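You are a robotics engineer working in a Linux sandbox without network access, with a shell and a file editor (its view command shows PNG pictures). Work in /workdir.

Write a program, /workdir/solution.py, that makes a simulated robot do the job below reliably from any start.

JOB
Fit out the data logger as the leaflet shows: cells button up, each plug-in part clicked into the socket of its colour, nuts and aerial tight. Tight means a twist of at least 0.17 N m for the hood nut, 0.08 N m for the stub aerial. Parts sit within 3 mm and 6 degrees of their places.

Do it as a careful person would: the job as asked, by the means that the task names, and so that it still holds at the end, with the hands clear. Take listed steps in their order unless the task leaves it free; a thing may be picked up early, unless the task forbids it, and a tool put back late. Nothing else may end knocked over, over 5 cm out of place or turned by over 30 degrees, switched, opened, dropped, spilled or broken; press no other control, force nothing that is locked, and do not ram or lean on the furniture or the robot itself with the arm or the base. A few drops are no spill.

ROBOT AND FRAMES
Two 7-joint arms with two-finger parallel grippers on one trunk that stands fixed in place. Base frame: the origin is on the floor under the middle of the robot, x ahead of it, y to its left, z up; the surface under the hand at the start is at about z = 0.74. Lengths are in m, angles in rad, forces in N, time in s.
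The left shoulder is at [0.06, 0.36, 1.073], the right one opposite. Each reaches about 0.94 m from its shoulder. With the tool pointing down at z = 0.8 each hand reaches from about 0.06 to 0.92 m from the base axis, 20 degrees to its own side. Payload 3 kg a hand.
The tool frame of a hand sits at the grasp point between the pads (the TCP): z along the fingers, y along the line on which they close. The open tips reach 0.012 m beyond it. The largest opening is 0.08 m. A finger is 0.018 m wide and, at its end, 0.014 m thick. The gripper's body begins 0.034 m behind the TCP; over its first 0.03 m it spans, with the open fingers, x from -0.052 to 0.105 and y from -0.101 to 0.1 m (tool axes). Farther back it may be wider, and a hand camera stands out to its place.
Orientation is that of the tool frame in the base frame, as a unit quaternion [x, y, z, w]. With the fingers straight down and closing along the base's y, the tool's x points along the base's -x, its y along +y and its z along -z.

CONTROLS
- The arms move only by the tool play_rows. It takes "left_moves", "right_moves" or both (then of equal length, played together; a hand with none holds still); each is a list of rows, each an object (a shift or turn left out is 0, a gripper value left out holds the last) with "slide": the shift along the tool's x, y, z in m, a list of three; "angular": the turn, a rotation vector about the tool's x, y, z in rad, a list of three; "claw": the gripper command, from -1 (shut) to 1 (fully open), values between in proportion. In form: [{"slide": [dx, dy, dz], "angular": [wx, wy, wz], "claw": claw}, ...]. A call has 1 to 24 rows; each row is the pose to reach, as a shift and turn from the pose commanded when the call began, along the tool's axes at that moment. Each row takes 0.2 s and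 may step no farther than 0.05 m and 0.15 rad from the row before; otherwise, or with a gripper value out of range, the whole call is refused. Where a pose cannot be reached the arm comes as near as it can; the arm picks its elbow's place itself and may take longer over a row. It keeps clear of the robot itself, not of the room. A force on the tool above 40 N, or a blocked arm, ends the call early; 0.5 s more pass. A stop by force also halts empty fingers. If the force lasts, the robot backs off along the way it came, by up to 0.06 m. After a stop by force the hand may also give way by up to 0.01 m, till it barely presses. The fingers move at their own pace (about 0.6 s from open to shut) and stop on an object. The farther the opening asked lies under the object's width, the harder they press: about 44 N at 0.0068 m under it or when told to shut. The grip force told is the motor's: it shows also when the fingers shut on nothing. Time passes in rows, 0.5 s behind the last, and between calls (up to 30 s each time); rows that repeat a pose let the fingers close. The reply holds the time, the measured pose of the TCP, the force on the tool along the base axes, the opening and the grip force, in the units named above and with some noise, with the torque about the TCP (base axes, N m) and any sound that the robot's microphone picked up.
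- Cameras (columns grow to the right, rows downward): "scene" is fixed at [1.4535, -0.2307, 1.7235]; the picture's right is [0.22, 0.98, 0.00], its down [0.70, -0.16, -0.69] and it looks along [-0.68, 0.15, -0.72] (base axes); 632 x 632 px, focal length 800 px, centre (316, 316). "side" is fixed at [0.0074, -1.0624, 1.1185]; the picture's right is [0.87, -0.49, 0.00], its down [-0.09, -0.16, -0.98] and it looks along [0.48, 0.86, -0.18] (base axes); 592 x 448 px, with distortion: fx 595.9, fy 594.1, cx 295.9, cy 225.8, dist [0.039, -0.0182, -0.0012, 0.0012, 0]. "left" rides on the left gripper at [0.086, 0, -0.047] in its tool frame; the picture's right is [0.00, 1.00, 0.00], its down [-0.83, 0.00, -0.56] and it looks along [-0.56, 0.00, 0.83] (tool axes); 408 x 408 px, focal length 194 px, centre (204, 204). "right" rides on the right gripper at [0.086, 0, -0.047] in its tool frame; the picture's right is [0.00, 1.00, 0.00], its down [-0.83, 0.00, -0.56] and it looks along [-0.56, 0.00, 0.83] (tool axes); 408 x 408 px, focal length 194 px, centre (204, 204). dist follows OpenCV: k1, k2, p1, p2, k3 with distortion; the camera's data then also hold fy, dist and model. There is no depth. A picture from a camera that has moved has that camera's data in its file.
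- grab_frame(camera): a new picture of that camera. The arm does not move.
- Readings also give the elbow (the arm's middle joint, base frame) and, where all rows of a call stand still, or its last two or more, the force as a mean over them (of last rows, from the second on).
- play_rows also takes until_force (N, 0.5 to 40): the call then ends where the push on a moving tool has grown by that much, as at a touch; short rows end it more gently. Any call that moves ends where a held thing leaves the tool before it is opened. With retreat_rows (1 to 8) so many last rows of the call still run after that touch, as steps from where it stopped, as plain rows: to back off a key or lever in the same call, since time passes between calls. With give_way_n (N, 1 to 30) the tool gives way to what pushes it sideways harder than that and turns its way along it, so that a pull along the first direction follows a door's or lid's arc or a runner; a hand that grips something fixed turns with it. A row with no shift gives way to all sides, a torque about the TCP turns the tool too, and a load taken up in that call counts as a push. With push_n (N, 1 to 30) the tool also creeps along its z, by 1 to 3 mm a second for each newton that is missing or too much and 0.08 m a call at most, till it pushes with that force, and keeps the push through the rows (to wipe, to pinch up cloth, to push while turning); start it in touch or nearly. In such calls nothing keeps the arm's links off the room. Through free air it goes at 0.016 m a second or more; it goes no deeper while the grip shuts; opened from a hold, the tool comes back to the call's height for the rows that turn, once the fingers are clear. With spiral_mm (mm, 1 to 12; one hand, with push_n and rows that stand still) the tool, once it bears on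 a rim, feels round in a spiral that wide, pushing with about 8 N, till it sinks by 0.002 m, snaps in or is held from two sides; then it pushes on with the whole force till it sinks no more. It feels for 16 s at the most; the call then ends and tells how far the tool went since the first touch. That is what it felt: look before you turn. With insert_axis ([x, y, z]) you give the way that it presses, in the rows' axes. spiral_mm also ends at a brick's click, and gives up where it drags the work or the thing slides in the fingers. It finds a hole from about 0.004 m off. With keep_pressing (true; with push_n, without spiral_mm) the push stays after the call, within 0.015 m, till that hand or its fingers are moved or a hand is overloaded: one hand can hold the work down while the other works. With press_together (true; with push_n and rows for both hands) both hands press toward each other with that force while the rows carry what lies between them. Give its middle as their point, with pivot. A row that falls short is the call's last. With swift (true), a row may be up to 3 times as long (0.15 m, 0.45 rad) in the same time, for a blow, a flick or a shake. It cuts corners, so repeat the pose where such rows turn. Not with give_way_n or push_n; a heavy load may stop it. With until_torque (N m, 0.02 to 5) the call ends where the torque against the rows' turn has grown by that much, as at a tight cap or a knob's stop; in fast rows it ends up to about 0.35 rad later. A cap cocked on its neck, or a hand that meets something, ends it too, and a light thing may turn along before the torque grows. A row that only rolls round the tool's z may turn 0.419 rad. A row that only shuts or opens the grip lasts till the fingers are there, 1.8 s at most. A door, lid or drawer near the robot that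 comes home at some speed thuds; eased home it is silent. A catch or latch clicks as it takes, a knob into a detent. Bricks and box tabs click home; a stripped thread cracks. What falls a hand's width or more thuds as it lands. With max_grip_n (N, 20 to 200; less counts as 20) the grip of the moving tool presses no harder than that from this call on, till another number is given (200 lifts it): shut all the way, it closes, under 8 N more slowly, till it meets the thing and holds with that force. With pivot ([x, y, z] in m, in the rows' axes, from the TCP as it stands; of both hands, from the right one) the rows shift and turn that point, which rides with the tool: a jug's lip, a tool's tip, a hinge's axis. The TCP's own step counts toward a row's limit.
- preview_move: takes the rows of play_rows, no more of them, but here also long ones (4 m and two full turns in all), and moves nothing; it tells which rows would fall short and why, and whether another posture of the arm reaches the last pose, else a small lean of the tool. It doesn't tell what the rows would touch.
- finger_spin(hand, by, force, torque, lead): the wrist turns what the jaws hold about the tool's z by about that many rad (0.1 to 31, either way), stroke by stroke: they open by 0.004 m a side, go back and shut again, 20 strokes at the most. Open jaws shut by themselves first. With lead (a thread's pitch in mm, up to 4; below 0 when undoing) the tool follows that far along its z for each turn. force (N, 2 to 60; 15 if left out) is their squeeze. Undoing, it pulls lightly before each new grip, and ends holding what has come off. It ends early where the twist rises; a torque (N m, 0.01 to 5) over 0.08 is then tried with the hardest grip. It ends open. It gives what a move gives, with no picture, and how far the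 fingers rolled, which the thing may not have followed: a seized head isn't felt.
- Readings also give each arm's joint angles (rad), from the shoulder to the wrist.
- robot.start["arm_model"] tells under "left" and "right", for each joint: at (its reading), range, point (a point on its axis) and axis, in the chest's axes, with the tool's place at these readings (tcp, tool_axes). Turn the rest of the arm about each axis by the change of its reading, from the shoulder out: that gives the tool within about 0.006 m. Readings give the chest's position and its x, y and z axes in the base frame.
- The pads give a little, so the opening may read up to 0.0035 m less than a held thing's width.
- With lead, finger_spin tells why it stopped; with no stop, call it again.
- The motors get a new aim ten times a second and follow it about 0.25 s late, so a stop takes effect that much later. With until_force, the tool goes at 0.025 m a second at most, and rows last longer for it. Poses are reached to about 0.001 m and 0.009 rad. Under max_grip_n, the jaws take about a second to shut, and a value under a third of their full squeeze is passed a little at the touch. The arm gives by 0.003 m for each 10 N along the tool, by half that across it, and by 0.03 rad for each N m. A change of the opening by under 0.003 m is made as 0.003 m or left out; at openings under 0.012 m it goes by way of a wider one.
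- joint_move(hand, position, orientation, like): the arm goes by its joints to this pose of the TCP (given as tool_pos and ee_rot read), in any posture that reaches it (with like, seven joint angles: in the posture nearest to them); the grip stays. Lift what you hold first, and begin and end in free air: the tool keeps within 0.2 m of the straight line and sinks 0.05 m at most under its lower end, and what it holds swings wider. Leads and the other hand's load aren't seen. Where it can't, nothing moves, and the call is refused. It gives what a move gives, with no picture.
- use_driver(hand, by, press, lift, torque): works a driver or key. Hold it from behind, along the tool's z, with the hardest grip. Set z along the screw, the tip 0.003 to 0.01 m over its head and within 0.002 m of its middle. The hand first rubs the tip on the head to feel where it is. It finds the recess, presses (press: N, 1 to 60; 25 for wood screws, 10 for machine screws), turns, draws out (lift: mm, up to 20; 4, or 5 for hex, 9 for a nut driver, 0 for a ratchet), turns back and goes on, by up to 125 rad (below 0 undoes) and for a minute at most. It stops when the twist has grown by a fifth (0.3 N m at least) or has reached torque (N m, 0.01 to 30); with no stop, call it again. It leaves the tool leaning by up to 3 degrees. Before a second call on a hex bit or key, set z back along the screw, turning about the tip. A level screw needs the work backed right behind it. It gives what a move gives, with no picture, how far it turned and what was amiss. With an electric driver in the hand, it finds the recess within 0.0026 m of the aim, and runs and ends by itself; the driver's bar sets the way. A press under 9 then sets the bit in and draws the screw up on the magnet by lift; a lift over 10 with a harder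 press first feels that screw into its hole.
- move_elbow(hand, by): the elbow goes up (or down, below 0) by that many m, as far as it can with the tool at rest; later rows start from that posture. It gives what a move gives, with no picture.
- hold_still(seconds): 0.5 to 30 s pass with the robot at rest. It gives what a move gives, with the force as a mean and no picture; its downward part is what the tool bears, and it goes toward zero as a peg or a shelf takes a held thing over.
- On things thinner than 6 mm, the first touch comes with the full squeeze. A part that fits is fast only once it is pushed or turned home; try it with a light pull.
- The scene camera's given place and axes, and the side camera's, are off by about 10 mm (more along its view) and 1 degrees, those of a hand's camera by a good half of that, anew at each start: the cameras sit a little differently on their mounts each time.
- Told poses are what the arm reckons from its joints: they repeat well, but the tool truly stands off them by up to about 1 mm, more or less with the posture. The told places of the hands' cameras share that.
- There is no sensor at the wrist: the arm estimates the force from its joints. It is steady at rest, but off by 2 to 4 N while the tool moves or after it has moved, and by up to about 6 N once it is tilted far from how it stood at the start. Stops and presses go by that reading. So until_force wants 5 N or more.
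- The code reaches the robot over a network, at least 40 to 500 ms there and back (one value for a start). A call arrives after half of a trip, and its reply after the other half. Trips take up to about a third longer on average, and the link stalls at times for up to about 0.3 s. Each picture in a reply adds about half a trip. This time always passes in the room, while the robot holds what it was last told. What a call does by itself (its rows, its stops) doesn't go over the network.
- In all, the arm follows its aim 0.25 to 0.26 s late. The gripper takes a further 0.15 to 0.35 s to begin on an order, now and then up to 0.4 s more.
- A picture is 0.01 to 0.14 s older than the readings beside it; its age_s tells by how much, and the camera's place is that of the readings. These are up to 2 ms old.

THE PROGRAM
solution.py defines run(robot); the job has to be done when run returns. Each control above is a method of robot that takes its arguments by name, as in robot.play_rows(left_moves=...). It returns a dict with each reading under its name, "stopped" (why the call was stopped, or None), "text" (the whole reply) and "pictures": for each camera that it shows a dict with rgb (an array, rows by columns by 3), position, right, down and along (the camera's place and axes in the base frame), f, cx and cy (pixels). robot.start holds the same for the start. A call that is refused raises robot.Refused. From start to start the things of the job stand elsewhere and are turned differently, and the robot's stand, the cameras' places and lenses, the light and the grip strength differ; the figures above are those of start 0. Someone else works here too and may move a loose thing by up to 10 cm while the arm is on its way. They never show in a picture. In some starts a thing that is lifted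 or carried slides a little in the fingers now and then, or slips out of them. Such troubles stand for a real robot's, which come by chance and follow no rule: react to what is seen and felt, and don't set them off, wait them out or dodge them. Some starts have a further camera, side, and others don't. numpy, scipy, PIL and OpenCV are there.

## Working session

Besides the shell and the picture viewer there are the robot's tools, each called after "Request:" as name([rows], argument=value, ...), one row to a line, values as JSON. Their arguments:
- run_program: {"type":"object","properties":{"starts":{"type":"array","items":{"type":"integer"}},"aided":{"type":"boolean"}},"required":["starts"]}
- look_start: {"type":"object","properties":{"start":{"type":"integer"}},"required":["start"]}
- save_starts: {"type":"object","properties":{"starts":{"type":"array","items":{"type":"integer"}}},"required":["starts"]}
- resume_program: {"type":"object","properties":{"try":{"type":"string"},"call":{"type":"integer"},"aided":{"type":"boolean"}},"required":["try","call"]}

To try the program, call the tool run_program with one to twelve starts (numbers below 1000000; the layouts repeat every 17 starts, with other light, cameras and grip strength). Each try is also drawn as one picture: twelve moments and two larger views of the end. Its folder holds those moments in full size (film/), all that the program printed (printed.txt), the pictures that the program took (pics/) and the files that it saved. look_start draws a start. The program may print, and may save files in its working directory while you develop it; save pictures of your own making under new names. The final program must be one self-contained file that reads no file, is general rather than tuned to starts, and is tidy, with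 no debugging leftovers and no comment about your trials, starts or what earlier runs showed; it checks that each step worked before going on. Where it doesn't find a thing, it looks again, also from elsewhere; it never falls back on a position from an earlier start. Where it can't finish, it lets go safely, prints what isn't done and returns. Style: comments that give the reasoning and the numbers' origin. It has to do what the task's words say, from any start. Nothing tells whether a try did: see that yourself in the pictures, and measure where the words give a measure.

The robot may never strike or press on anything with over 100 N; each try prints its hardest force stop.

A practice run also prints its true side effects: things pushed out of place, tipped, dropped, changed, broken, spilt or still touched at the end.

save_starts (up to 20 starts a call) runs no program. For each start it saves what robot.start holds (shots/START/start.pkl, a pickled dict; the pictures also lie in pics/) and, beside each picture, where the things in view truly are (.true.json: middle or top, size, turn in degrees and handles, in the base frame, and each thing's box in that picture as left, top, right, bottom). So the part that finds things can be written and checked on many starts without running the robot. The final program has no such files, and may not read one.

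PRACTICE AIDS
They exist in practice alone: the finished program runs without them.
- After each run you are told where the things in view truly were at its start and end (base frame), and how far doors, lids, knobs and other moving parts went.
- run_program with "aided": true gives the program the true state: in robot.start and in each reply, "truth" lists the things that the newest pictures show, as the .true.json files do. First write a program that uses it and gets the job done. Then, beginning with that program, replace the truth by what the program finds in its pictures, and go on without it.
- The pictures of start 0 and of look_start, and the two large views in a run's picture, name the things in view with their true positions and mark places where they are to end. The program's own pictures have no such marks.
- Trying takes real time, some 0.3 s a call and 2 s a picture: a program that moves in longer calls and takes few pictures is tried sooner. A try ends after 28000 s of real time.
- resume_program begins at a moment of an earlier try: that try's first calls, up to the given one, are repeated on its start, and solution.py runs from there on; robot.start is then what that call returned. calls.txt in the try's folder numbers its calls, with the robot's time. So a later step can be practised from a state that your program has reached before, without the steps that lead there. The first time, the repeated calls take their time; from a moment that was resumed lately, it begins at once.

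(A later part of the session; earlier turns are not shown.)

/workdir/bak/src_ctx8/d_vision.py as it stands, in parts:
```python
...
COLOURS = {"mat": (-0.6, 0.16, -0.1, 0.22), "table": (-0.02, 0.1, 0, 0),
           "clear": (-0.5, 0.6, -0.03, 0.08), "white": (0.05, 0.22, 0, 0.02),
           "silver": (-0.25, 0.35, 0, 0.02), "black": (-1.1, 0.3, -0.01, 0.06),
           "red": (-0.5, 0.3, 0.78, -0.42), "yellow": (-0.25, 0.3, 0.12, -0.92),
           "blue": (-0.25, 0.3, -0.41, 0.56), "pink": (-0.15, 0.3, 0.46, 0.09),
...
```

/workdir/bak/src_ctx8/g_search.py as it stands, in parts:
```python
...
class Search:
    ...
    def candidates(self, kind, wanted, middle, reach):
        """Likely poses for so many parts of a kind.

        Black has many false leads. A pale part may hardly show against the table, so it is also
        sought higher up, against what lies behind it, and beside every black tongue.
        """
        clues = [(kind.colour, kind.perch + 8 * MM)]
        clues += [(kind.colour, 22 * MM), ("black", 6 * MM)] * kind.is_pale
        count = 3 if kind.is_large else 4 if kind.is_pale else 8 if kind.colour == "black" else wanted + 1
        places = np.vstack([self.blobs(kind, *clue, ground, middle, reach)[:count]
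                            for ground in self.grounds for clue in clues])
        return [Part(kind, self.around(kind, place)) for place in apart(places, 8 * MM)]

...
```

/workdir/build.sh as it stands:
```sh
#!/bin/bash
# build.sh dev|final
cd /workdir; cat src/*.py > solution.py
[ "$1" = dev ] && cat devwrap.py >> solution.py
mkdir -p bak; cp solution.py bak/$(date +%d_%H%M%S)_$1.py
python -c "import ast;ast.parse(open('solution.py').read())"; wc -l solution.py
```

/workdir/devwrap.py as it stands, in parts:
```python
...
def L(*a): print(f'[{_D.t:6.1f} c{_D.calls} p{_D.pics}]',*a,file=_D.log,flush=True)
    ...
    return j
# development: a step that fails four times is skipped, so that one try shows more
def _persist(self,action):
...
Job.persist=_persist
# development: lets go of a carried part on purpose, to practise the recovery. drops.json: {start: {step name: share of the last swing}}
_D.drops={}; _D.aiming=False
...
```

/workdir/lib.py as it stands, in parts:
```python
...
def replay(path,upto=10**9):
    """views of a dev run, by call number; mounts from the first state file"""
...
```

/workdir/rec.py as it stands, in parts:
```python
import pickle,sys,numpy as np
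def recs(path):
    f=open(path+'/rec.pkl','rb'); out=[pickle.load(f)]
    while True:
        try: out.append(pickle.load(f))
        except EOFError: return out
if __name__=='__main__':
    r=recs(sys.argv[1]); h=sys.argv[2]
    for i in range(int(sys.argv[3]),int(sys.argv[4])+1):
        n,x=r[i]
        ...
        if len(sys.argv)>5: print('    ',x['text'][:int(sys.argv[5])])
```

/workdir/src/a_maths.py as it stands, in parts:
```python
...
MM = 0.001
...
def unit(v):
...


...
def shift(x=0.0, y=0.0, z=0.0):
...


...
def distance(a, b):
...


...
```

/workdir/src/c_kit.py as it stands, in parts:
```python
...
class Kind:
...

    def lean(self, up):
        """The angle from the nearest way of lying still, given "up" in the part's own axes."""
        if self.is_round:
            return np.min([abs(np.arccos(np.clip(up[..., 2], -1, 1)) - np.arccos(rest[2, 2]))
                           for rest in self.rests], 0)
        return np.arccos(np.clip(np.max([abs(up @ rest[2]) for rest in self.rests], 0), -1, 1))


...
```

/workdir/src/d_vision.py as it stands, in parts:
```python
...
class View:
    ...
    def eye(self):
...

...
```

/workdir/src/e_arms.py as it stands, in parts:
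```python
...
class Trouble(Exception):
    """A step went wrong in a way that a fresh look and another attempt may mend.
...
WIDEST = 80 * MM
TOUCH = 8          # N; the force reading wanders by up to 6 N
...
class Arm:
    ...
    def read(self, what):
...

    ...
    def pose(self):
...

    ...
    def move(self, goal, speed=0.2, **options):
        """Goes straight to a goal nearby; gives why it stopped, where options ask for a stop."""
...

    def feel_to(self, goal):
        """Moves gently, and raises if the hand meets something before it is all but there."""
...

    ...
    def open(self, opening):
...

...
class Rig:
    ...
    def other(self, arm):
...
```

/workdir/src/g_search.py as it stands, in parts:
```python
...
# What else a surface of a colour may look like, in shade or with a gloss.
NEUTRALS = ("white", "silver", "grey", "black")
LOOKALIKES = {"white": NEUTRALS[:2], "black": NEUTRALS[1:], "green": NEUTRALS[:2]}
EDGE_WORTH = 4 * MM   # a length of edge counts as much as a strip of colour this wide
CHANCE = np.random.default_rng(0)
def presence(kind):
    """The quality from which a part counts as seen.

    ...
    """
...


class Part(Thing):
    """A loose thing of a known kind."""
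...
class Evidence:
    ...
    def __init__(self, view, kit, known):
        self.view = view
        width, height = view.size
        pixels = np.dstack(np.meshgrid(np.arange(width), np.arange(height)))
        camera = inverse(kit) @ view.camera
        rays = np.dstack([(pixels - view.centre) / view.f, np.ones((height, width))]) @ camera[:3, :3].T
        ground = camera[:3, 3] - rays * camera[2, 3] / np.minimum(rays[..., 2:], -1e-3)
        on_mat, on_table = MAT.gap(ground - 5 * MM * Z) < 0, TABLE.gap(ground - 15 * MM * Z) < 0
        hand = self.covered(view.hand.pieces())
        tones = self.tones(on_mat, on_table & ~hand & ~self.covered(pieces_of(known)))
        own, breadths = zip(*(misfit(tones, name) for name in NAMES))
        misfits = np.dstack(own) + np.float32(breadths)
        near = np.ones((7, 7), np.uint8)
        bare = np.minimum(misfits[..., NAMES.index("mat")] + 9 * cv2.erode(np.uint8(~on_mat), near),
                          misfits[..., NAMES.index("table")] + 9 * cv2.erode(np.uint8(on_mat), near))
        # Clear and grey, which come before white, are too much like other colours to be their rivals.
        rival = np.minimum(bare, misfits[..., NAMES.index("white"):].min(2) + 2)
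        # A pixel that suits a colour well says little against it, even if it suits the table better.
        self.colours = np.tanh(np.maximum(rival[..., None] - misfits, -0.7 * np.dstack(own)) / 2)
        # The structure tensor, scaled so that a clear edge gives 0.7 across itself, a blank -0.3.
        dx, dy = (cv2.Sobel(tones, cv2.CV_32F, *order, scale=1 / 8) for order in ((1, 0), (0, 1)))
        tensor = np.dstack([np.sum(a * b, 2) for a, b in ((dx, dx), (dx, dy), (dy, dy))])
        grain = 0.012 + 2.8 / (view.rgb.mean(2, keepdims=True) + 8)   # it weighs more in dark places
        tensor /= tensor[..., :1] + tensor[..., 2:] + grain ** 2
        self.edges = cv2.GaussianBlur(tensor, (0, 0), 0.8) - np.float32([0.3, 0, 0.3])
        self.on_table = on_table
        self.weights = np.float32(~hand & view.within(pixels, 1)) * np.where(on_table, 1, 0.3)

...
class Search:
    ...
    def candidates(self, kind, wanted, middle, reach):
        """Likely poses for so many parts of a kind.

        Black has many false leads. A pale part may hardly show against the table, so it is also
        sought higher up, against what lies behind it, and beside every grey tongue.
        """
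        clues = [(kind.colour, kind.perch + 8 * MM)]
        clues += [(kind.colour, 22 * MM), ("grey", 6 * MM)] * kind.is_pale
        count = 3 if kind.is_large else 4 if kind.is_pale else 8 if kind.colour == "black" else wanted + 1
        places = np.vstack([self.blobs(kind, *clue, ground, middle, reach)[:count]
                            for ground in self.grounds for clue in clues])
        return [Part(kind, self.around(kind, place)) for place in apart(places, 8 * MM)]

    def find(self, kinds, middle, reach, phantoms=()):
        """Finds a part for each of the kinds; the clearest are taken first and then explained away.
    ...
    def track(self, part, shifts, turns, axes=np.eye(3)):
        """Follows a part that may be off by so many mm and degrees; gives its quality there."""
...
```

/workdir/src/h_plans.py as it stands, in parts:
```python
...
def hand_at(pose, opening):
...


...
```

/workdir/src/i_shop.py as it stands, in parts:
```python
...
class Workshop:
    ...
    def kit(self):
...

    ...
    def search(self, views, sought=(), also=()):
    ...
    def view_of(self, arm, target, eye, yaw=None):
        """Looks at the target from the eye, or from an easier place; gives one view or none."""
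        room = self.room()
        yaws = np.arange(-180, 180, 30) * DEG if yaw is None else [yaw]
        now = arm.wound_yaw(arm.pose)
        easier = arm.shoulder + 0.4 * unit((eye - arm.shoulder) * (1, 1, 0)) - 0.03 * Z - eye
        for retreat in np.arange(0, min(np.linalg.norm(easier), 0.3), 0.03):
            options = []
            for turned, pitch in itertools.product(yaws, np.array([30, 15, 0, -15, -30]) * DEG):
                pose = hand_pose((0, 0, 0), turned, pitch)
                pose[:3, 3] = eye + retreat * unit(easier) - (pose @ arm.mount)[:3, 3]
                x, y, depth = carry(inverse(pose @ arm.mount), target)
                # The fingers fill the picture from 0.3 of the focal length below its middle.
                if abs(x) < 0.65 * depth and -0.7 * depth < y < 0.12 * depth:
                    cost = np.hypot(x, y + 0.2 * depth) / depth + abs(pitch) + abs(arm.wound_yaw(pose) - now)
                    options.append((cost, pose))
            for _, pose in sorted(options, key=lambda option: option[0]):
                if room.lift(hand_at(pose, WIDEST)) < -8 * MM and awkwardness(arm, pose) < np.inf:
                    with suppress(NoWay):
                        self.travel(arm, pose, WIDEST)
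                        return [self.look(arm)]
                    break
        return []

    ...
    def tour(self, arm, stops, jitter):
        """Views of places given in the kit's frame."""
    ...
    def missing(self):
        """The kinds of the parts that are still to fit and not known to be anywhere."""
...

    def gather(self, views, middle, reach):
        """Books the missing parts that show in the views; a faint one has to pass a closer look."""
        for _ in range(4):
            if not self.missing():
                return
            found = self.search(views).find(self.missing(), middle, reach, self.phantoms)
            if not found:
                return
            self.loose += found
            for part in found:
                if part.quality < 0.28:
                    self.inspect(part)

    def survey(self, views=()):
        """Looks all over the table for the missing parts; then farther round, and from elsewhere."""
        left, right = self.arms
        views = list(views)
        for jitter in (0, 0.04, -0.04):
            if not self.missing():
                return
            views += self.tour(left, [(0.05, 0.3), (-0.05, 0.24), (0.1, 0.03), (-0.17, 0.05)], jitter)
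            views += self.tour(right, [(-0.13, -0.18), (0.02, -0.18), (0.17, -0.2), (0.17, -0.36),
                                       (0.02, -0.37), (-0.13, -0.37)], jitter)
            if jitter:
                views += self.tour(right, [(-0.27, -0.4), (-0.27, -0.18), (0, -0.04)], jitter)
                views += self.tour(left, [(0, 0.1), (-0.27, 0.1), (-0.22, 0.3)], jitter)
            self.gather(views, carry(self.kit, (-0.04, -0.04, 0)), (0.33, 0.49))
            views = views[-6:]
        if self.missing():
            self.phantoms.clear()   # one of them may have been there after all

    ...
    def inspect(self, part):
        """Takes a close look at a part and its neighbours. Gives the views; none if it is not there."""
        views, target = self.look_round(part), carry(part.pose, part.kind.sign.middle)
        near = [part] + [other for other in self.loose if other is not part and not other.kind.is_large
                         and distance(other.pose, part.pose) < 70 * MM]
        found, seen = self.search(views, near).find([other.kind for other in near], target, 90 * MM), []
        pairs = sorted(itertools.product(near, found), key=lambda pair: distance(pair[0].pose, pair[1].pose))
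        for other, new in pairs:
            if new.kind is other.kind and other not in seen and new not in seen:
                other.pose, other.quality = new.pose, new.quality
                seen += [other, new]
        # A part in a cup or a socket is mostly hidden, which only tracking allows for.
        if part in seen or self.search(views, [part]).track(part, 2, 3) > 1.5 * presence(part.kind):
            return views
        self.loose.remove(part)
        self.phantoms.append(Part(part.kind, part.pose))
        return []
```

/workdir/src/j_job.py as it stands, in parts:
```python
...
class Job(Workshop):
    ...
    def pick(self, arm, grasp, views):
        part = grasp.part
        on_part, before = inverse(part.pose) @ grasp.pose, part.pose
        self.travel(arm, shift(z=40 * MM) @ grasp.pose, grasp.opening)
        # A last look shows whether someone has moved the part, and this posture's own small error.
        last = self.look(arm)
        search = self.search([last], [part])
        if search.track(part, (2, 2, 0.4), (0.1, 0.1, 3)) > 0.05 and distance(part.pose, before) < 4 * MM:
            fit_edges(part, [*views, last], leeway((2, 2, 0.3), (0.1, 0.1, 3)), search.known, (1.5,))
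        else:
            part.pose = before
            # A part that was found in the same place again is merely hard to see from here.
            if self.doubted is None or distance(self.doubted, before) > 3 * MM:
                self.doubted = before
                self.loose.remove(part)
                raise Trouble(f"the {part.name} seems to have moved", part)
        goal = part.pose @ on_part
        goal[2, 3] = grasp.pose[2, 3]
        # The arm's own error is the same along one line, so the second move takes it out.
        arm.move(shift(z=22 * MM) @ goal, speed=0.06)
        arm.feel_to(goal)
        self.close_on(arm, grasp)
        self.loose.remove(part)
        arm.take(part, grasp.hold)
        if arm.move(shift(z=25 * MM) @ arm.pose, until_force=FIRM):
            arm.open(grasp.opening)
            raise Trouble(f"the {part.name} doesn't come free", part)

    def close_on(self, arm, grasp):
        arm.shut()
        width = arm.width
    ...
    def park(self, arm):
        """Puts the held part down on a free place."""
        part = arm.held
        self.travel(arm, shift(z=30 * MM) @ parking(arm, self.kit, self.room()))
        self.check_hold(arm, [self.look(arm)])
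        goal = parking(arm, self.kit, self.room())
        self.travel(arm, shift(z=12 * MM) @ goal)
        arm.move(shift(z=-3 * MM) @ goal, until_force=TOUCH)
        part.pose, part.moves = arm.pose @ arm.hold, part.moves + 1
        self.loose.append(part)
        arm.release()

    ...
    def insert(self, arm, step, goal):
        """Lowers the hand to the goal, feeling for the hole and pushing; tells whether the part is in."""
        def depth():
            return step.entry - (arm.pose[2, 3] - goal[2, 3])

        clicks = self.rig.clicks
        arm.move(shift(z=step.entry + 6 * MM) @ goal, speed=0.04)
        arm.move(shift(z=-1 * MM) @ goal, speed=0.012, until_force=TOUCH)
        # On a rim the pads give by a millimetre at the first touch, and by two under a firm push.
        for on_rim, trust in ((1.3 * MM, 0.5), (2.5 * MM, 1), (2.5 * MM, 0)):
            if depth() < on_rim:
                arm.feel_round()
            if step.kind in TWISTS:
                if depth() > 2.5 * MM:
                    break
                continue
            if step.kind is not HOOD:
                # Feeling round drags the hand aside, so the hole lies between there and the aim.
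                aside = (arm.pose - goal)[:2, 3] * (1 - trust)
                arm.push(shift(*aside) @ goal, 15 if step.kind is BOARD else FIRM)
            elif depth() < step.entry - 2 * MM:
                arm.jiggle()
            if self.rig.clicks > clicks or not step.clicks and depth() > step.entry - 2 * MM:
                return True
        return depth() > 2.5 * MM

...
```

```bash
cd /workdir && cat lib.py; cat t33.py; cat t18.py; cat t36.py; cat t11.py | head -40; ls runs | tail -30
```

```text
# offline helpers: loads src/*.py into this namespace
import glob,pickle,time,sys
for _f in sorted(glob.glob('/workdir/src/*.py')): exec(compile(open(_f).read(),_f,'exec'))
np.set_printoptions(precision=2,suppress=True,linewidth=170)
def load(path):
    kit,start,log=pickle.load(open(path+'/log.pkl','rb'))
    class Rb: pass
    Rb.start=start; rig=Rig(Rb); out=[]
    for tag,h,r,s in log:
        rig.reading=s; a=rig.arms[h=='right']; v=View(a,r['pictures'][h]); v.tag=tag; v.truth=r.get('truth'); v.raw=r['pictures'][h]['rgb']; out.append(v)
    return kit,rig,out
def draw(v,things,sc=3,crop=None,flip=True):
    im=cv2.resize(v.raw[:,:,::-1],None,fx=sc,fy=sc,interpolation=cv2.INTER_CUBIC).copy()
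    for t in things:
        i,_=t.shape.visible_edges(carry(inverse(t.pose),v.eye))
        for p in v.project(carry(t.pose,t.shape.points[i])):
            if abs(p).max()<2000: cv2.circle(im,tuple(np.round((p+0.5)*sc-0.5).astype(int)),1 if sc>2.5 else 0,(0,255,0),-1)
    if crop is not None:
        c=v.project(crop[0]); r=crop[1]*v.f/np.linalg.norm(crop[0]-v.eye)
        im=cv2.getRectSubPix(im,(int(2*r*sc),int(2*r*sc)),tuple(np.clip(c,0,407)*sc))
    return im[::-1,::-1] if flip else im
def tile(ims,cols,size,name='v/a.png',tags=None):
    o=[]
    for i,im in enumerate(ims):
        k=min(size/im.shape[1],size/im.shape[0]); r=cv2.resize(im,None,fx=k,fy=k,interpolation=cv2.INTER_AREA if k<1 else cv2.INTER_LINEAR)[:size,:size]
        if r.ndim==2: r=np.dstack([r]*3)
        c=np.zeros((size,size,3),np.uint8); c[:r.shape[0],:r.shape[1]]=r
        if tags: cv2.putText(c,str(tags[i]),(3,14),0,0.45,(0,255,255),1)
        o.append(c)
    while len(o)%cols: o.append(o[0]*0)
    cv2.imwrite('/workdir/'+name,np.vstack([np.hstack(o[i:i+cols]) for i in range(0,len(o),cols)]))
def calibrated(n,run='009'):
    import os
    kit,rig,vs=load(f'/workdir/runs/{run}_start{n}')
    f=f'/workdir/v/cal_{run}_{n}.pkl'
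    if not os.path.exists(f):
        out=[]
        for a in rig.arms:
            mine=[v for v in vs if v.arm is a and v.tag in('start','base','hood','survey')]
            bv=[v for v in mine if v.tag=='base']
            rough_mount(a,mine); base=Thing(BASE,max([rough_kit(v) for v in bv],key=lambda f:f[0])[1])
            print(fit_mount(a,base,bv)); out.append((a.mount,base.pose))
        pickle.dump(out,open(f,'wb'))
    out=pickle.load(open(f,'rb'))
    for a,o in zip(rig.arms,out): a.mount=o[0]
    rig.kit=out[0][1]
    return kit,rig,vs
KN={'lithium cell':CELL,'desiccant canister':CANISTER,'blade fuse':MODULES[2],'memory module':MODULES[1],'radio module':MODULES[0],'hood nut':NUT,'circuit board':BOARD,'logger hood':HOOD}
def truths(truth):
    out=[];k=3
    for t in truth:
        if t['name']=='terminal plug': out.append((PLUGS[k],t)); k-=1
        elif t['name'] in KN: out.append((KN[t['name']],t))
    return out
def compare(p,truth):
    c=[t for k,t in truths(truth) if k is p.kind]
    if not c: return f'{p.name[:8]:8} {p.pose[:3,3]*1000} tilt {angle_between(p.pose[:3,2],Z)/DEG:.0f}'
    mid=carry(p.pose,p.shape.middle)
    t=min(c,key=lambda t:np.linalg.norm(t['centre']-mid))
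    dy=(heading(p.pose[:,0])/DEG-t['yaw']+90)%180-90
    return f"{p.name[:8]:8} {(mid-t['centre'])*1000} tilt {angle_between(p.pose[:3,2],Z)/DEG:.0f}/{t['tilt']} dyaw {dy:.0f}"
def errors(p,truth):
    c=[t for k,t in truths(truth) if k is p.kind]
    if not c: return None
    mid=carry(p.pose,p.shape.middle)
    t=min(c,key=lambda t:np.linalg.norm(t['centre']-mid))
    tilt=angle_between(p.pose[:3,2],Z)/DEG
    return np.linalg.norm(mid-t['centre'])*1000,abs(tilt-t['tilt'])
def show(p,truth,lim=(2.5,9)):
    e=errors(p,truth)
    if e is None or e[0]>lim[0] or e[1]>lim[1] or p.quality<0.3: print('   ',compare(p,truth),round(p.quality,2))
from rec import recs
def replay(path,upto=10**9):
    """views of a dev run, by call number; mounts from the first state file"""
    import os
    r=recs(path)
    class Rb: start=r[0]
    rig=Rig(Rb); st=pickle.load(open(sorted(glob.glob(path+'/state*.pkl'))[0],'rb'))
    for a,d in zip(rig.arms,st['arms']): a.mount=d['mount']; a.light=d['light']
    out={}
    for i,(n,x) in enumerate(r[1:upto+1],1):
        if isinstance(x,str): continue
        if n=='grab_frame':
            (h,p),=x['pictures'].items(); p={**p,'rgb':cv2.imdecode(p['rgb'],1)}
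            v=View(rig.arms[h=='right'],p); v.raw=p['rgb']; v.truth=x.get('truth'); v.call=i; out[i]=v
        else: rig.reading=x
    rig.kit=st['base']
    return rig,out
def state(path,call):
    f=[f for f in sorted(glob.glob(path+'/state*.pkl')) if int(f[-8:-4])<=call][-1]
    st=pickle.load(open(f,'rb')); K=[s.kind for s in STEPS]
    w=Job.__new__(Job); w.base=Thing(BASE,st['base']); w.gone=[]; w.phantoms=[]; w.failures=[]; w.seating=w.doubted=None
    def mk(i,p,m): q=Part(K[i],p); q.moves=m; return q
    w.loose=[mk(*x[:3]) for x in st['loose']]; w.fitted=[mk(*x[:3]) for x in st['fitted']]; w.jolted=False
    for p,i in zip(w.fitted,st.get('steps',range(17))): p.step=STEPS[i]
    return w
import sys,glob,pickle
V=sys.argv[1]
SUBS={
'g':[('"clear": (-0.5, 0.6, -0.03, 0.08), "white"','"clear": (-0.5, 0.6, -0.03, 0.08), "grey": (-0.76, 0.2, 0, 0.04), "white"'),
     ('tongue="black"','tongue="grey"'),('"black": ("silver",), ','"black": ("silver", "grey"), "grey": ("black", "silver"), '),
     ('("white", "silver", "black")))','("white", "silver", "black", "grey")))'),('("black", 6 * MM)]','("grey", 6 * MM)]')],
'e':[('tensor[..., 2:] + 0.05 ** 2','tensor[..., 2:] + (0.012 + 2.8 / (view.rgb.mean(2, keepdims=True) + 8)) ** 2')],
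's':[('"silver": (-0.25, 0.35, 0, 0.02)','"silver": (-0.17, 0.35, 0, 0.02)')],
't':[('''    sigmas = spread_of_light, 0.035''','''    spread_of_light = np.where(tones[..., 0] > light, 0.055, 0.1) if name == "table" else spread_of_light
    sigmas = spread_of_light, 0.035'''),('np.log(np.prod(sigmas))','np.log(COLOURS[name][1] * sigmas[1] * sigmas[2])')],
}
src=''.join(open(f).read() for f in sorted(glob.glob('/workdir/src/*.py')))
for k in V.strip('0'):
    for a,b in SUBS[k]: assert src.count(a)==1,a; src=src.replace(a,b)
exec(src); exec(open('lib.py').read().split('\n',3)[3]); exec(open('t32.py').read().split('\n',2)[2].split("if __name__")[0])
poses=pickle.load(open('v/pale_poses.pkl','rb')); R={'radio module':[],'white plug':[]}
for case in cases[::1]:
    if case[:2]==('runs/016_start11',819) or case[2]=='white plug' and case[4]>0.36: continue
    w,kind,Vs,place=prep(case); p=Part(kind,poses[case[:2]]); s=w.search(Vs)
    for e in s.evidence: 
        e.weights*=e.on_table
        for t in w.things(): e.explain(t)
    q=s.quality(p); s.known.append(p)
    for e in s.evidence: e.explain(p)
    f=max([s.quality(x) for x in s.candidates(kind,1,place,0.15)],default=-1)
    R[kind.name].append((q,f))
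for k,r in R.items():
    r=np.array(r); print(V,k[:5],'true',np.sort(r[:,0])[:8],'med',round(np.median(r[:,0]),2),'false',-np.sort(-r[:,1])[:6],flush=True)
from lib import *
import re,tr
ALL=[s.kind for s in STEPS]
for path in sys.argv[1:]:
    path='runs/'+path
    c=[int(re.search(r' c(\d+) ',l)[1]) for l in open(path+'/log.txt') if 'survey missing' in l][0]
    rig,vs=replay(path,c); w=state(path,10**4); w.loose=[]; w.fitted=[]; w.arms=rig.arms
    views=list(vs.values())[1:19]; truth=rig.robot.start['truth']
    t0=time.time(); found=w.search(views).find(ALL,carry(w.kit,(-0.04,-0.04,0)),(0.33,0.49))
    print(path,len(views),'found',len(found),round(time.time()-t0,1))
    for p in found:
        if p.kind.is_large: print('   ',p.name,round(p.quality,2),errors(p,truth))
        else: show(p,truth)
import sys,glob,pickle
V=sys.argv[1]
def black(l,s): return [('"black": (-1.1, 0.3, -0.01, 0.06)',f'"black": ({l}, {s}, -0.01, 0.065)')]
SUBS={'a':black(-0.95,0.3),'b':black(-0.88,0.27),'c':black(-0.85,0.33),
'n':[('tongue="grey"','tongue="black"'),('("grey", 6 * MM)]','("black", 6 * MM)]')]}
src=''.join(open(f).read() for f in sorted(glob.glob('/workdir/src/*.py')))
for k in V.strip('0'):
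    for a,b in SUBS[k]: assert src.count(a)==1,a; src=src.replace(a,b)
exec(src); exec(open('lib.py').read().split('\n',3)[3])
import os
R={}
for path in '019_start39 019_start40 019_start45 019_start37 018_start17 016_start12'.split():
    p='runs/'+path; rig,vs=replay(p,60); w=state(p,10**4); w.loose=[]; w.fitted=[]; w.arms=rig.arms
    Vs=list(vs.values())[1:19]; s=w.search(Vs); f=f'v/true_{path}.pkl'; K=[x.kind for x in STEPS]
    if not os.path.exists(f):
        st=sorted(glob.glob(p+'/state*.pkl'))[0]; old=state(p,int(st[-8:-4])).loose
        parts=[q for q in old if q.kind not in (NUT,MODULES[1])]
        parts+=[Part(k,s.around(k,np.array(t['centre']))) for k,t in truths(rig.robot.start['truth']) if k in (NUT,MODULES[1])]
        if path=='019_start45': parts.append(Part(AERIAL,frame((0.705,-0.191,0.783))))
        pickle.dump([(K.index(q.kind),q.pose) for q in parts],open(f,'wb'))
    parts=[Part(K[i],P) for i,P in pickle.load(open(f,'rb'))]
    hard=(NUT,AERIAL,MODULES[1],MODULES[0],PLUGS[1])
    for e in s.evidence:
        e.weights*=e.on_table
        for t in w.things()+[q for q in parts if q.kind not in hard]: e.explain(t)
    for q in parts:
        if q.kind in hard: R.setdefault(q.name,[[],[]])[0].append(s.quality(q))
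    for e in s.evidence:
        for q in parts:
            if q.kind in hard: e.explain(q)
    for k in hard: R[k.name][1].append(max([s.quality(x) for x in s.candidates(k,1,carry(w.kit,(-0.04,-0.04,0)),(0.33,0.49))],default=-1))
for k,(t,f) in R.items(): print(V,k[:6],'true',np.sort(t)[:6],'false',-np.sort(-np.array(f)))
from lib import *
def setup(path,call):
    r=recs(path); w=state(path,call)
    class Rb: start=r[0]
    w.rig=Rig(Rb); w.arms=w.rig.arms
    st=pickle.load(open(sorted(glob.glob(path+'/state*.pkl'))[0],'rb'))
    for a,d in zip(w.arms,st['arms']): a.mount=d['mount']; a.light=d['light']
    w.rig.reading=[x for n,x in r[1:call+1] if n!='grab_frame' and not isinstance(x,str)][-1]
    return w
def arc(a,goal):
    q0,q1=a.read('joint angles'),a.solve(goal); P=np.array([a.forward(q)[0][:3,3] for q in np.linspace(q0,q1,30)])
    d=unit(P[-1]-P[0]); off=(P-P[0])-np.outer((P-P[0])@d,d)
    print('goal',goal[:3,3]*1000,lean_and_yaw(goal),'\n',q0,q1,'dev',np.linalg.norm(off,axis=1).max(),'sink',min(P[0,2],P[-1,2])-P[:,2].min())
if __name__=='__main__':
    w=setup('runs/014_start2',506); R=w.arms[1]
    w.travel=lambda a,g,o=None: arc(a,g); w.look=lambda a:None
    w.tour(R,[(-0.27,-0.18)],0.04)
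    w=setup('runs/014_start9',240); R=w.arms[1]
    w2=state('runs/014_start9',360)
    for p in w2.loose:
        if p.kind.is_large: print(p.name,p.pose)
    part=[p for p in w.loose if p.kind is CANISTER][0]; w.loose.remove(part)
    hold=inverse(R.pose)@shift(z=0.051)@part.pose
    h=handover(R,CANISTER,hold,R.width,w.seat_of(w.todo[0])[1],w.room()); arc(R,h.offer)
    w=setup('runs/014_start9',92); R=w.arms[1]
    def tr(a,g,o=None):
        arc(a,g); print(w.room().lift(hand_at(g,WIDEST)),[a.solve(shift(z=z)@g) for z in (0.02,0.05,0.1)])
    w.travel=tr; w.look=lambda a:None
    t=np.array([0.765,-0.125,0.775]); w.view_of(R,t,t+(0.03,0,0.135))
015_start13
015_start2
015_start5
015_start9
016_start1
016_start10
016_start11
016_start12
016_start4
016_start6
016_start7
016_start8
017_start0
017_start12
018_start17
018_start19
018_start20
018_start22
018_start26
018_start30
018_start31
018_start32
019_start33
019_start35
019_start37
019_start39
019_start40
019_start41
019_start45
019_start48
```

```bash
cd /workdir && python - <<'E'
import re
def sub(f,a,b):
    s=open(f).read(); assert s.count(a)==1,(f,a,s.count(a)); open(f,'w').write(s.replace(a,b))
sub('src/c_kit.py','tongue="grey"','tongue="black"')
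sub('src/d_vision.py','''           "clear": (-0.5, 0.6, -0.03, 0.08), "grey": (-0.76, 0.2, 0, 0.04),
           "white": (0.05, 0.22, 0, 0.02), "silver": (-0.17, 0.35, 0, 0.02), "black": (-1.1, 0.3, -0.01, 0.06),
''','''           "clear": (-0.5, 0.6, -0.03, 0.08), "white": (0.05, 0.22, 0, 0.02),
           "silver": (-0.17, 0.35, 0, 0.02), "black": (-0.88, 0.27, -0.01, 0.065),
''')
sub('src/g_search.py','''NEUTRALS = ("white", "silver", "grey", "black")
LOOKALIKES = {"white": NEUTRALS[:2], "black": NEUTRALS[1:], "green": NEUTRALS[:2]}
''','''NEUTRALS = ("white", "silver", "black")
LOOKALIKES = {"white": NEUTRALS[:2], "black": NEUTRALS[1:], "green": NEUTRALS[:2]}
''')
sub('src/g_search.py','''        # Clear and grey, which come before white, are too much like other colours to be their rivals.
''','''        # Clear, which comes before white, is too much like other colours to be their rival.
''')
sub('src/g_search.py','beside every grey tongue','beside every black tongue')
sub('src/g_search.py','("grey", 6 * MM)','("black", 6 * MM)')
E
python chk.py; python t33.py 0 & python t18.py 019_start45 019_start40 019_start39; wait
```

```text
undefined set()
attrs? set()
once []
long 0
0 radio true [0.17 0.18 0.3  0.31 0.32 0.32 0.33 0.33] med 0.33 false [0.27 0.26 0.12 0.12 0.11 0.11]
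0 white true [0.31 0.33 0.33 0.33 0.34 0.38 0.42 0.42] med 0.34 false [0.18 0.13 0.13 0.11 0.1  0.09]
runs/019_start45 18 found 17 68.6
    hood 0.45 (np.float64(0.6747570482619306), np.float64(0.17461917278811664))
    circuit board 0.46 (np.float64(0.9438446864575445), np.float64(0.11505117022025384))
    aerial   [ 704.55 -190.44  783.67] tilt 0 0.26
    nut      [-0.48 -0.33  0.01] tilt 0/0 dyaw -79 0.28
    radio mo [ 1.92 -2.69 -1.56] tilt 91/79 dyaw 28 0.33
runs/019_start40 18 found 17 47.7
    hood 0.48 (np.float64(1.0236667849150916), np.float64(0.21190186937734856))
    circuit board 0.42 (np.float64(0.6483191749798322), np.float64(0.0863278948870865))
    aerial   [ 781.55 -311.57  758.52] tilt 96 0.28
runs/019_start39 18 found 17 32.0
    hood 0.48 (np.float64(0.3413636397388398), np.float64(0.11721109461347794))
    circuit board 0.51 (np.float64(0.31559760864475805), np.float64(0.2429527733964188))
    aerial   [ 705.02 -191.4   782.25] tilt 0 0.33
```

```bash
cd /workdir && cat > t37.py <<'E'
from lib import *
import re
for path in ['019_start33','019_start40','019_start48']:
    p='runs/'+path; rig,vs=replay(p)
    calls=[int(re.search(r' c(\d+) ',l)[1]) for l in open(p+'/log.txt') if ' inspect ' in l]
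    ks=sorted(vs); H=[]
    for c in calls:
        for k in [k for k in ks if k<=c][-3:]:
            v=vs[k]; H.append(((hand_at(v.tool,WIDEST)[:,2].min()-rig.kit[2,3])*1000,(v.eye[2]-rig.kit[2,3])*1000))
    H=np.array(H); print(path,len(H),np.percentile(H[:,0],[0,10,25,50,75,90]),np.percentile(H[:,1],[0,10,25,50,75,90]))
E
python t37.py
```

```text
019_start33 63 [35.89 45.56 55.38 75.86 81.32 95.83] [120.07 121.77 130.77 134.72 144.83 160.63]
019_start40 75 [25.9  37.34 55.38 63.89 76.27 92.79] [119.02 126.9  130.7  140.2  149.68 158.27]
019_start48 81 [ 24.13  37.13  45.39  67.38  73.12 125.42] [119.65 124.07 130.22 136.75 149.7  195.97]
```

```bash
cd /workdir && python - <<'E'
def sub(f,a,b):
    s=open(f).read(); assert s.count(a)==1,(f,a,s.count(a)); open(f,'w').write(s.replace(a,b))
f='src/i_shop.py'
sub(f,'''                pose[:3, 3] = eye + retreat * unit(easier) - (pose @ arm.mount)[:3, 3]
''','''                pose[:3, 3] = eye + retreat * unit(easier) - (pose @ arm.mount)[:3, 3]
                # The aerial, 67 mm high, might stand there unrecognised.
                pose[2, 3] += max(0, self.kit[2, 3] + 70 * MM - hand_at(pose, WIDEST)[:, 2].min())
''')
sub(f,'''                if part.quality < 0.28:
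                    self.inspect(part)
''','''                if part.quality < CLEARLY and part in self.loose:
                    self.inspect(part)
''')
sub(f,'''            if jitter:
                views += self.tour(right, [(-0.27, -0.4), (-0.27, -0.18), (0, -0.04)], jitter)
                views += self.tour(left, [(0, 0.1), (-0.27, 0.1), (-0.22, 0.3)], jitter)
''','''            if jitter:
                views += self.tour(right, [(-0.27, -0.4), (-0.27, -0.18), (0, -0.04)], jitter)
                views += self.tour(left, [(0, 0.1), (-0.27, 0.1), (-0.22, 0.3)], jitter)
                for part in list(self.loose):
                    if part in self.loose and self.rivals(part):
                        self.inspect(part)
''')
sub(f,'''    def gather(self, views, middle, reach):''','''    def rivals(self, part):
        """The missing kinds of which one may have been taken for this part."""
        return {kind for kind in self.missing() if kind is not part.kind and kind.family == part.kind.family}

    def gather(self, views, middle, reach):''')
sub(f,'''        found, seen = self.search(views, near).find([other.kind for other in near], target, 90 * MM), []
''','''        kinds = [other.kind for other in near] + self.rivals(part)
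        found, seen = self.search(views, near).find(kinds, target, 90 * MM), []
''')
sub(f,'''        return {kind for kind in self.missing() if kind is not part.kind and kind.family == part.kind.family}
''','''        return [kind for kind in self.missing() if kind is not part.kind and kind.family == part.kind.family]
''')
sub(f,'''                seen += [other, new]
        # A part in a cup or a socket is mostly hidden, which only tracking allows for.
        if part in seen or self.search(views, [part]).track(part, 2, 3) > 1.5 * presence(part.kind):
            return views
''','''                seen += [other, new]
        others = [new for new in found if new not in seen and new.quality > CLEARLY]
        self.loose += others
        if part in seen:
            return views
        # A part in a cup or a socket is mostly hidden, which only tracking allows for.
        if (all(distance(new.pose, part.pose) > new.shape.radius for new in others)
                and self.search(views, [part]).track(part, 2, 3) > 1.5 * presence(part.kind)):
            return views
''')
E
grep -n "is_pale\|colour == \"black\"" src/*.py
```

```text
src/c_kit.py:90:        self.is_pale = self.colour in ("white", "silver")
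src/g_search.py:19:    return 0.09 if kind.is_pale else 0.15
src/g_search.py:303:        clues += [(kind.colour, 22 * MM), ("black", 6 * MM)] * kind.is_pale
src/g_search.py:304:        count = 3 if kind.is_large else 4 if kind.is_pale else 8 if kind.colour == "black" else wanted + 1
src/g_search.py:317:            return 0 if kind is BOARD else 3 if kind.is_pale else 2 if kind.colour == "black" else 1
```

```bash
cd /workdir && python - <<'E'
def sub(f,a,b):
    s=open(f).read(); assert s.count(a)==1,(f,a,s.count(a)); open(f,'w').write(s.replace(a,b))
f='src/i_shop.py'
sub(f,'''        return [kind for kind in self.missing() if kind is not part.kind and kind.family == part.kind.family]
''','''        return [kind for kind in self.missing() if kind.resembles(part.kind)]
''')
sub(f,'''        others = [new for new in found if new not in seen and new.quality > CLEARLY]
        self.loose += others
        if part in seen:
            return views
        # A part in a cup or a socket is mostly hidden, which only tracking allows for.
        if (all(distance(new.pose, part.pose) > new.shape.radius for new in others)
                and self.search(views, [part]).track(part, 2, 3) > 1.5 * presence(part.kind)):
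            return views
''','''        rivals = [new for new in found if new not in seen and new.quality > 1.5 * presence(new.kind)]
        self.loose += rivals
        mistaken = any(distance(new.pose, part.pose) < new.shape.radius for new in rivals)
        # A part in a cup or a socket is mostly hidden, which only tracking allows for.
        if part in seen or not mistaken and self.search(views, [part]).track(part, 2, 3) > 1.5 * presence(part.kind):
            return views
''')
sub(f,'''        if part in seen or not mistaken and self.search(views, [part]).track(part, 2, 3) > 1.5 * presence(part.kind):
            return views
''','''        if part in seen or (not mistaken
                            and self.search(views, [part]).track(part, 2, 3) > 1.5 * presence(part.kind)):
            return views
''')
sub(f,'part.quality < CLEARLY and part in self.loose','part.quality < 0.33 and part in self.loose')
sub('src/c_kit.py','''    def lean(self, up):''','''    def resembles(self, other):
        """Whether a small part of another kind may be taken for this one."""
        return (other is not self and not (self.is_large or other.is_large)
                and (other.colour == self.colour or other.is_pale and self.is_pale))

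    def lean(self, up):''')
f='src/j_job.py'
sub(f,'arm.move(shift(z=-3 * MM) @ goal, until_force=TOUCH)','arm.move(shift(z=-3 * MM) @ goal, speed=0.008, until_force=TOUCH)')
sub(f,'arm.move(shift(z=step.entry + 6 * MM) @ goal, speed=0.04)','arm.feel_to(shift(z=step.entry + 6 * MM) @ goal)')
sub(f,'''            arm.open(grasp.opening)
            raise Trouble(f"the fingers closed to''','''            arm.open(grasp.opening)
            if width < 2 * MM and grasp.part:
                self.dismiss(grasp.part)
                raise Trouble("the fingers closed on nothing", grasp.part)
            raise Trouble(f"the fingers closed to''')
f='src/i_shop.py'
sub(f,'''        self.loose.remove(part)
        self.phantoms.append(Part(part.kind, part.pose))
        return []
''','''        self.dismiss(part)
        return []

    def dismiss(self, part):
        """Strikes off a part that has proved not to be there."""
        self.loose.remove(part)
        self.phantoms.append(Part(part.kind, part.pose))
''')
E
python chk.py; sed -n '/def survey/,$p' src/i_shop.py
```

```text
undefined set()
attrs? set()
once []
long 0
    def survey(self, views=()):
        """Looks all over the table for the missing parts; then farther round, and from elsewhere."""
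        left, right = self.arms
        views = list(views)
        for jitter in (0, 0.04, -0.04):
            if not self.missing():
                return
            views += self.tour(left, [(0.05, 0.3), (-0.05, 0.24), (0.1, 0.03), (-0.17, 0.05)], jitter)
            views += self.tour(right, [(-0.13, -0.18), (0.02, -0.18), (0.17, -0.2), (0.17, -0.36),
                                       (0.02, -0.37), (-0.13, -0.37)], jitter)
            if jitter:
                views += self.tour(right, [(-0.27, -0.4), (-0.27, -0.18), (0, -0.04)], jitter)
                views += self.tour(left, [(0, 0.1), (-0.27, 0.1), (-0.22, 0.3)], jitter)
                for part in list(self.loose):
                    if part in self.loose and self.rivals(part):
                        self.inspect(part)
            self.gather(views, carry(self.kit, (-0.04, -0.04, 0)), (0.33, 0.49))
            views = views[-6:]
        if self.missing():
            self.phantoms.clear()   # one of them may have been there after all

    def seek_gone(self):
        """Looks for each part that has gone round the place where it would have landed."""
        while self.gone:
            part = self.gone[0]
            air = HeightMap(self.kit, pieces_of(self.things())).air(carry(part.pose, part.shape.bulk))
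            part.pose = shift(z=-max(air, 0)) @ part.pose
            views = self.look_round(part, 1.7)
            self.gone.remove(part)
            self.gather(views, part.place, 0.15)

    def inspect(self, part):
        """Takes a close look at a part and its neighbours. Gives the views; none if it is not there."""
        views, target = self.look_round(part), carry(part.pose, part.kind.sign.middle)
        near = [part] + [other for other in self.loose if other is not part and not other.kind.is_large
                         and distance(other.pose, part.pose) < 70 * MM]
        kinds = [other.kind for other in near] + self.rivals(part)
        found, seen = self.search(views, near).find(kinds, target, 90 * MM), []
        pairs = sorted(itertools.product(near, found), key=lambda pair: distance(pair[0].pose, pair[1].pose))
        for other, new in pairs:
            if new.kind is other.kind and other not in seen and new not in seen:
                other.pose, other.quality = new.pose, new.quality
                seen += [other, new]
        rivals = [new for new in found if new not in seen and new.quality > 1.5 * presence(new.kind)]
        self.loose += rivals
        mistaken = any(distance(new.pose, part.pose) < new.shape.radius for new in rivals)
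        # A part in a cup or a socket is mostly hidden, which only tracking allows for.
        if part in seen or (not mistaken
                            and self.search(views, [part]).track(part, 2, 3) > 1.5 * presence(part.kind)):
            return views
        self.dismiss(part)
        return []

    def dismiss(self, part):
        """Strikes off a part that has proved not to be there."""
        self.loose.remove(part)
        self.phantoms.append(Part(part.kind, part.pose))
```

```bash
cd /workdir && python - <<'E'
s=open('devwrap.py').read()
a=s.index('# development: a step that fails four times'); b=s.index('# development: lets go of a carried part')
s=s[:a]+'''import builtins as _b
def print(*a,**k):
    _b.print(*a,**k)
    if 'file' not in k: L('PRINTED',*a)
'''+s[b:]
open('devwrap.py','w').write(s)
E
echo '{"64":{"hood":0.6},"56":{"radio module":0.3},"66":{"memory module":0.7}}' > drops.json
rm -f hook.py; ./build.sh dev; cp -r src bak/src_ctx9; python -c "
import solution"; free -g
```

```text
2417 solution.py
               total        used        free      shared  buff/cache   available
Mem:               3           0           3           0           0           3
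Swap:              0           0           0
```

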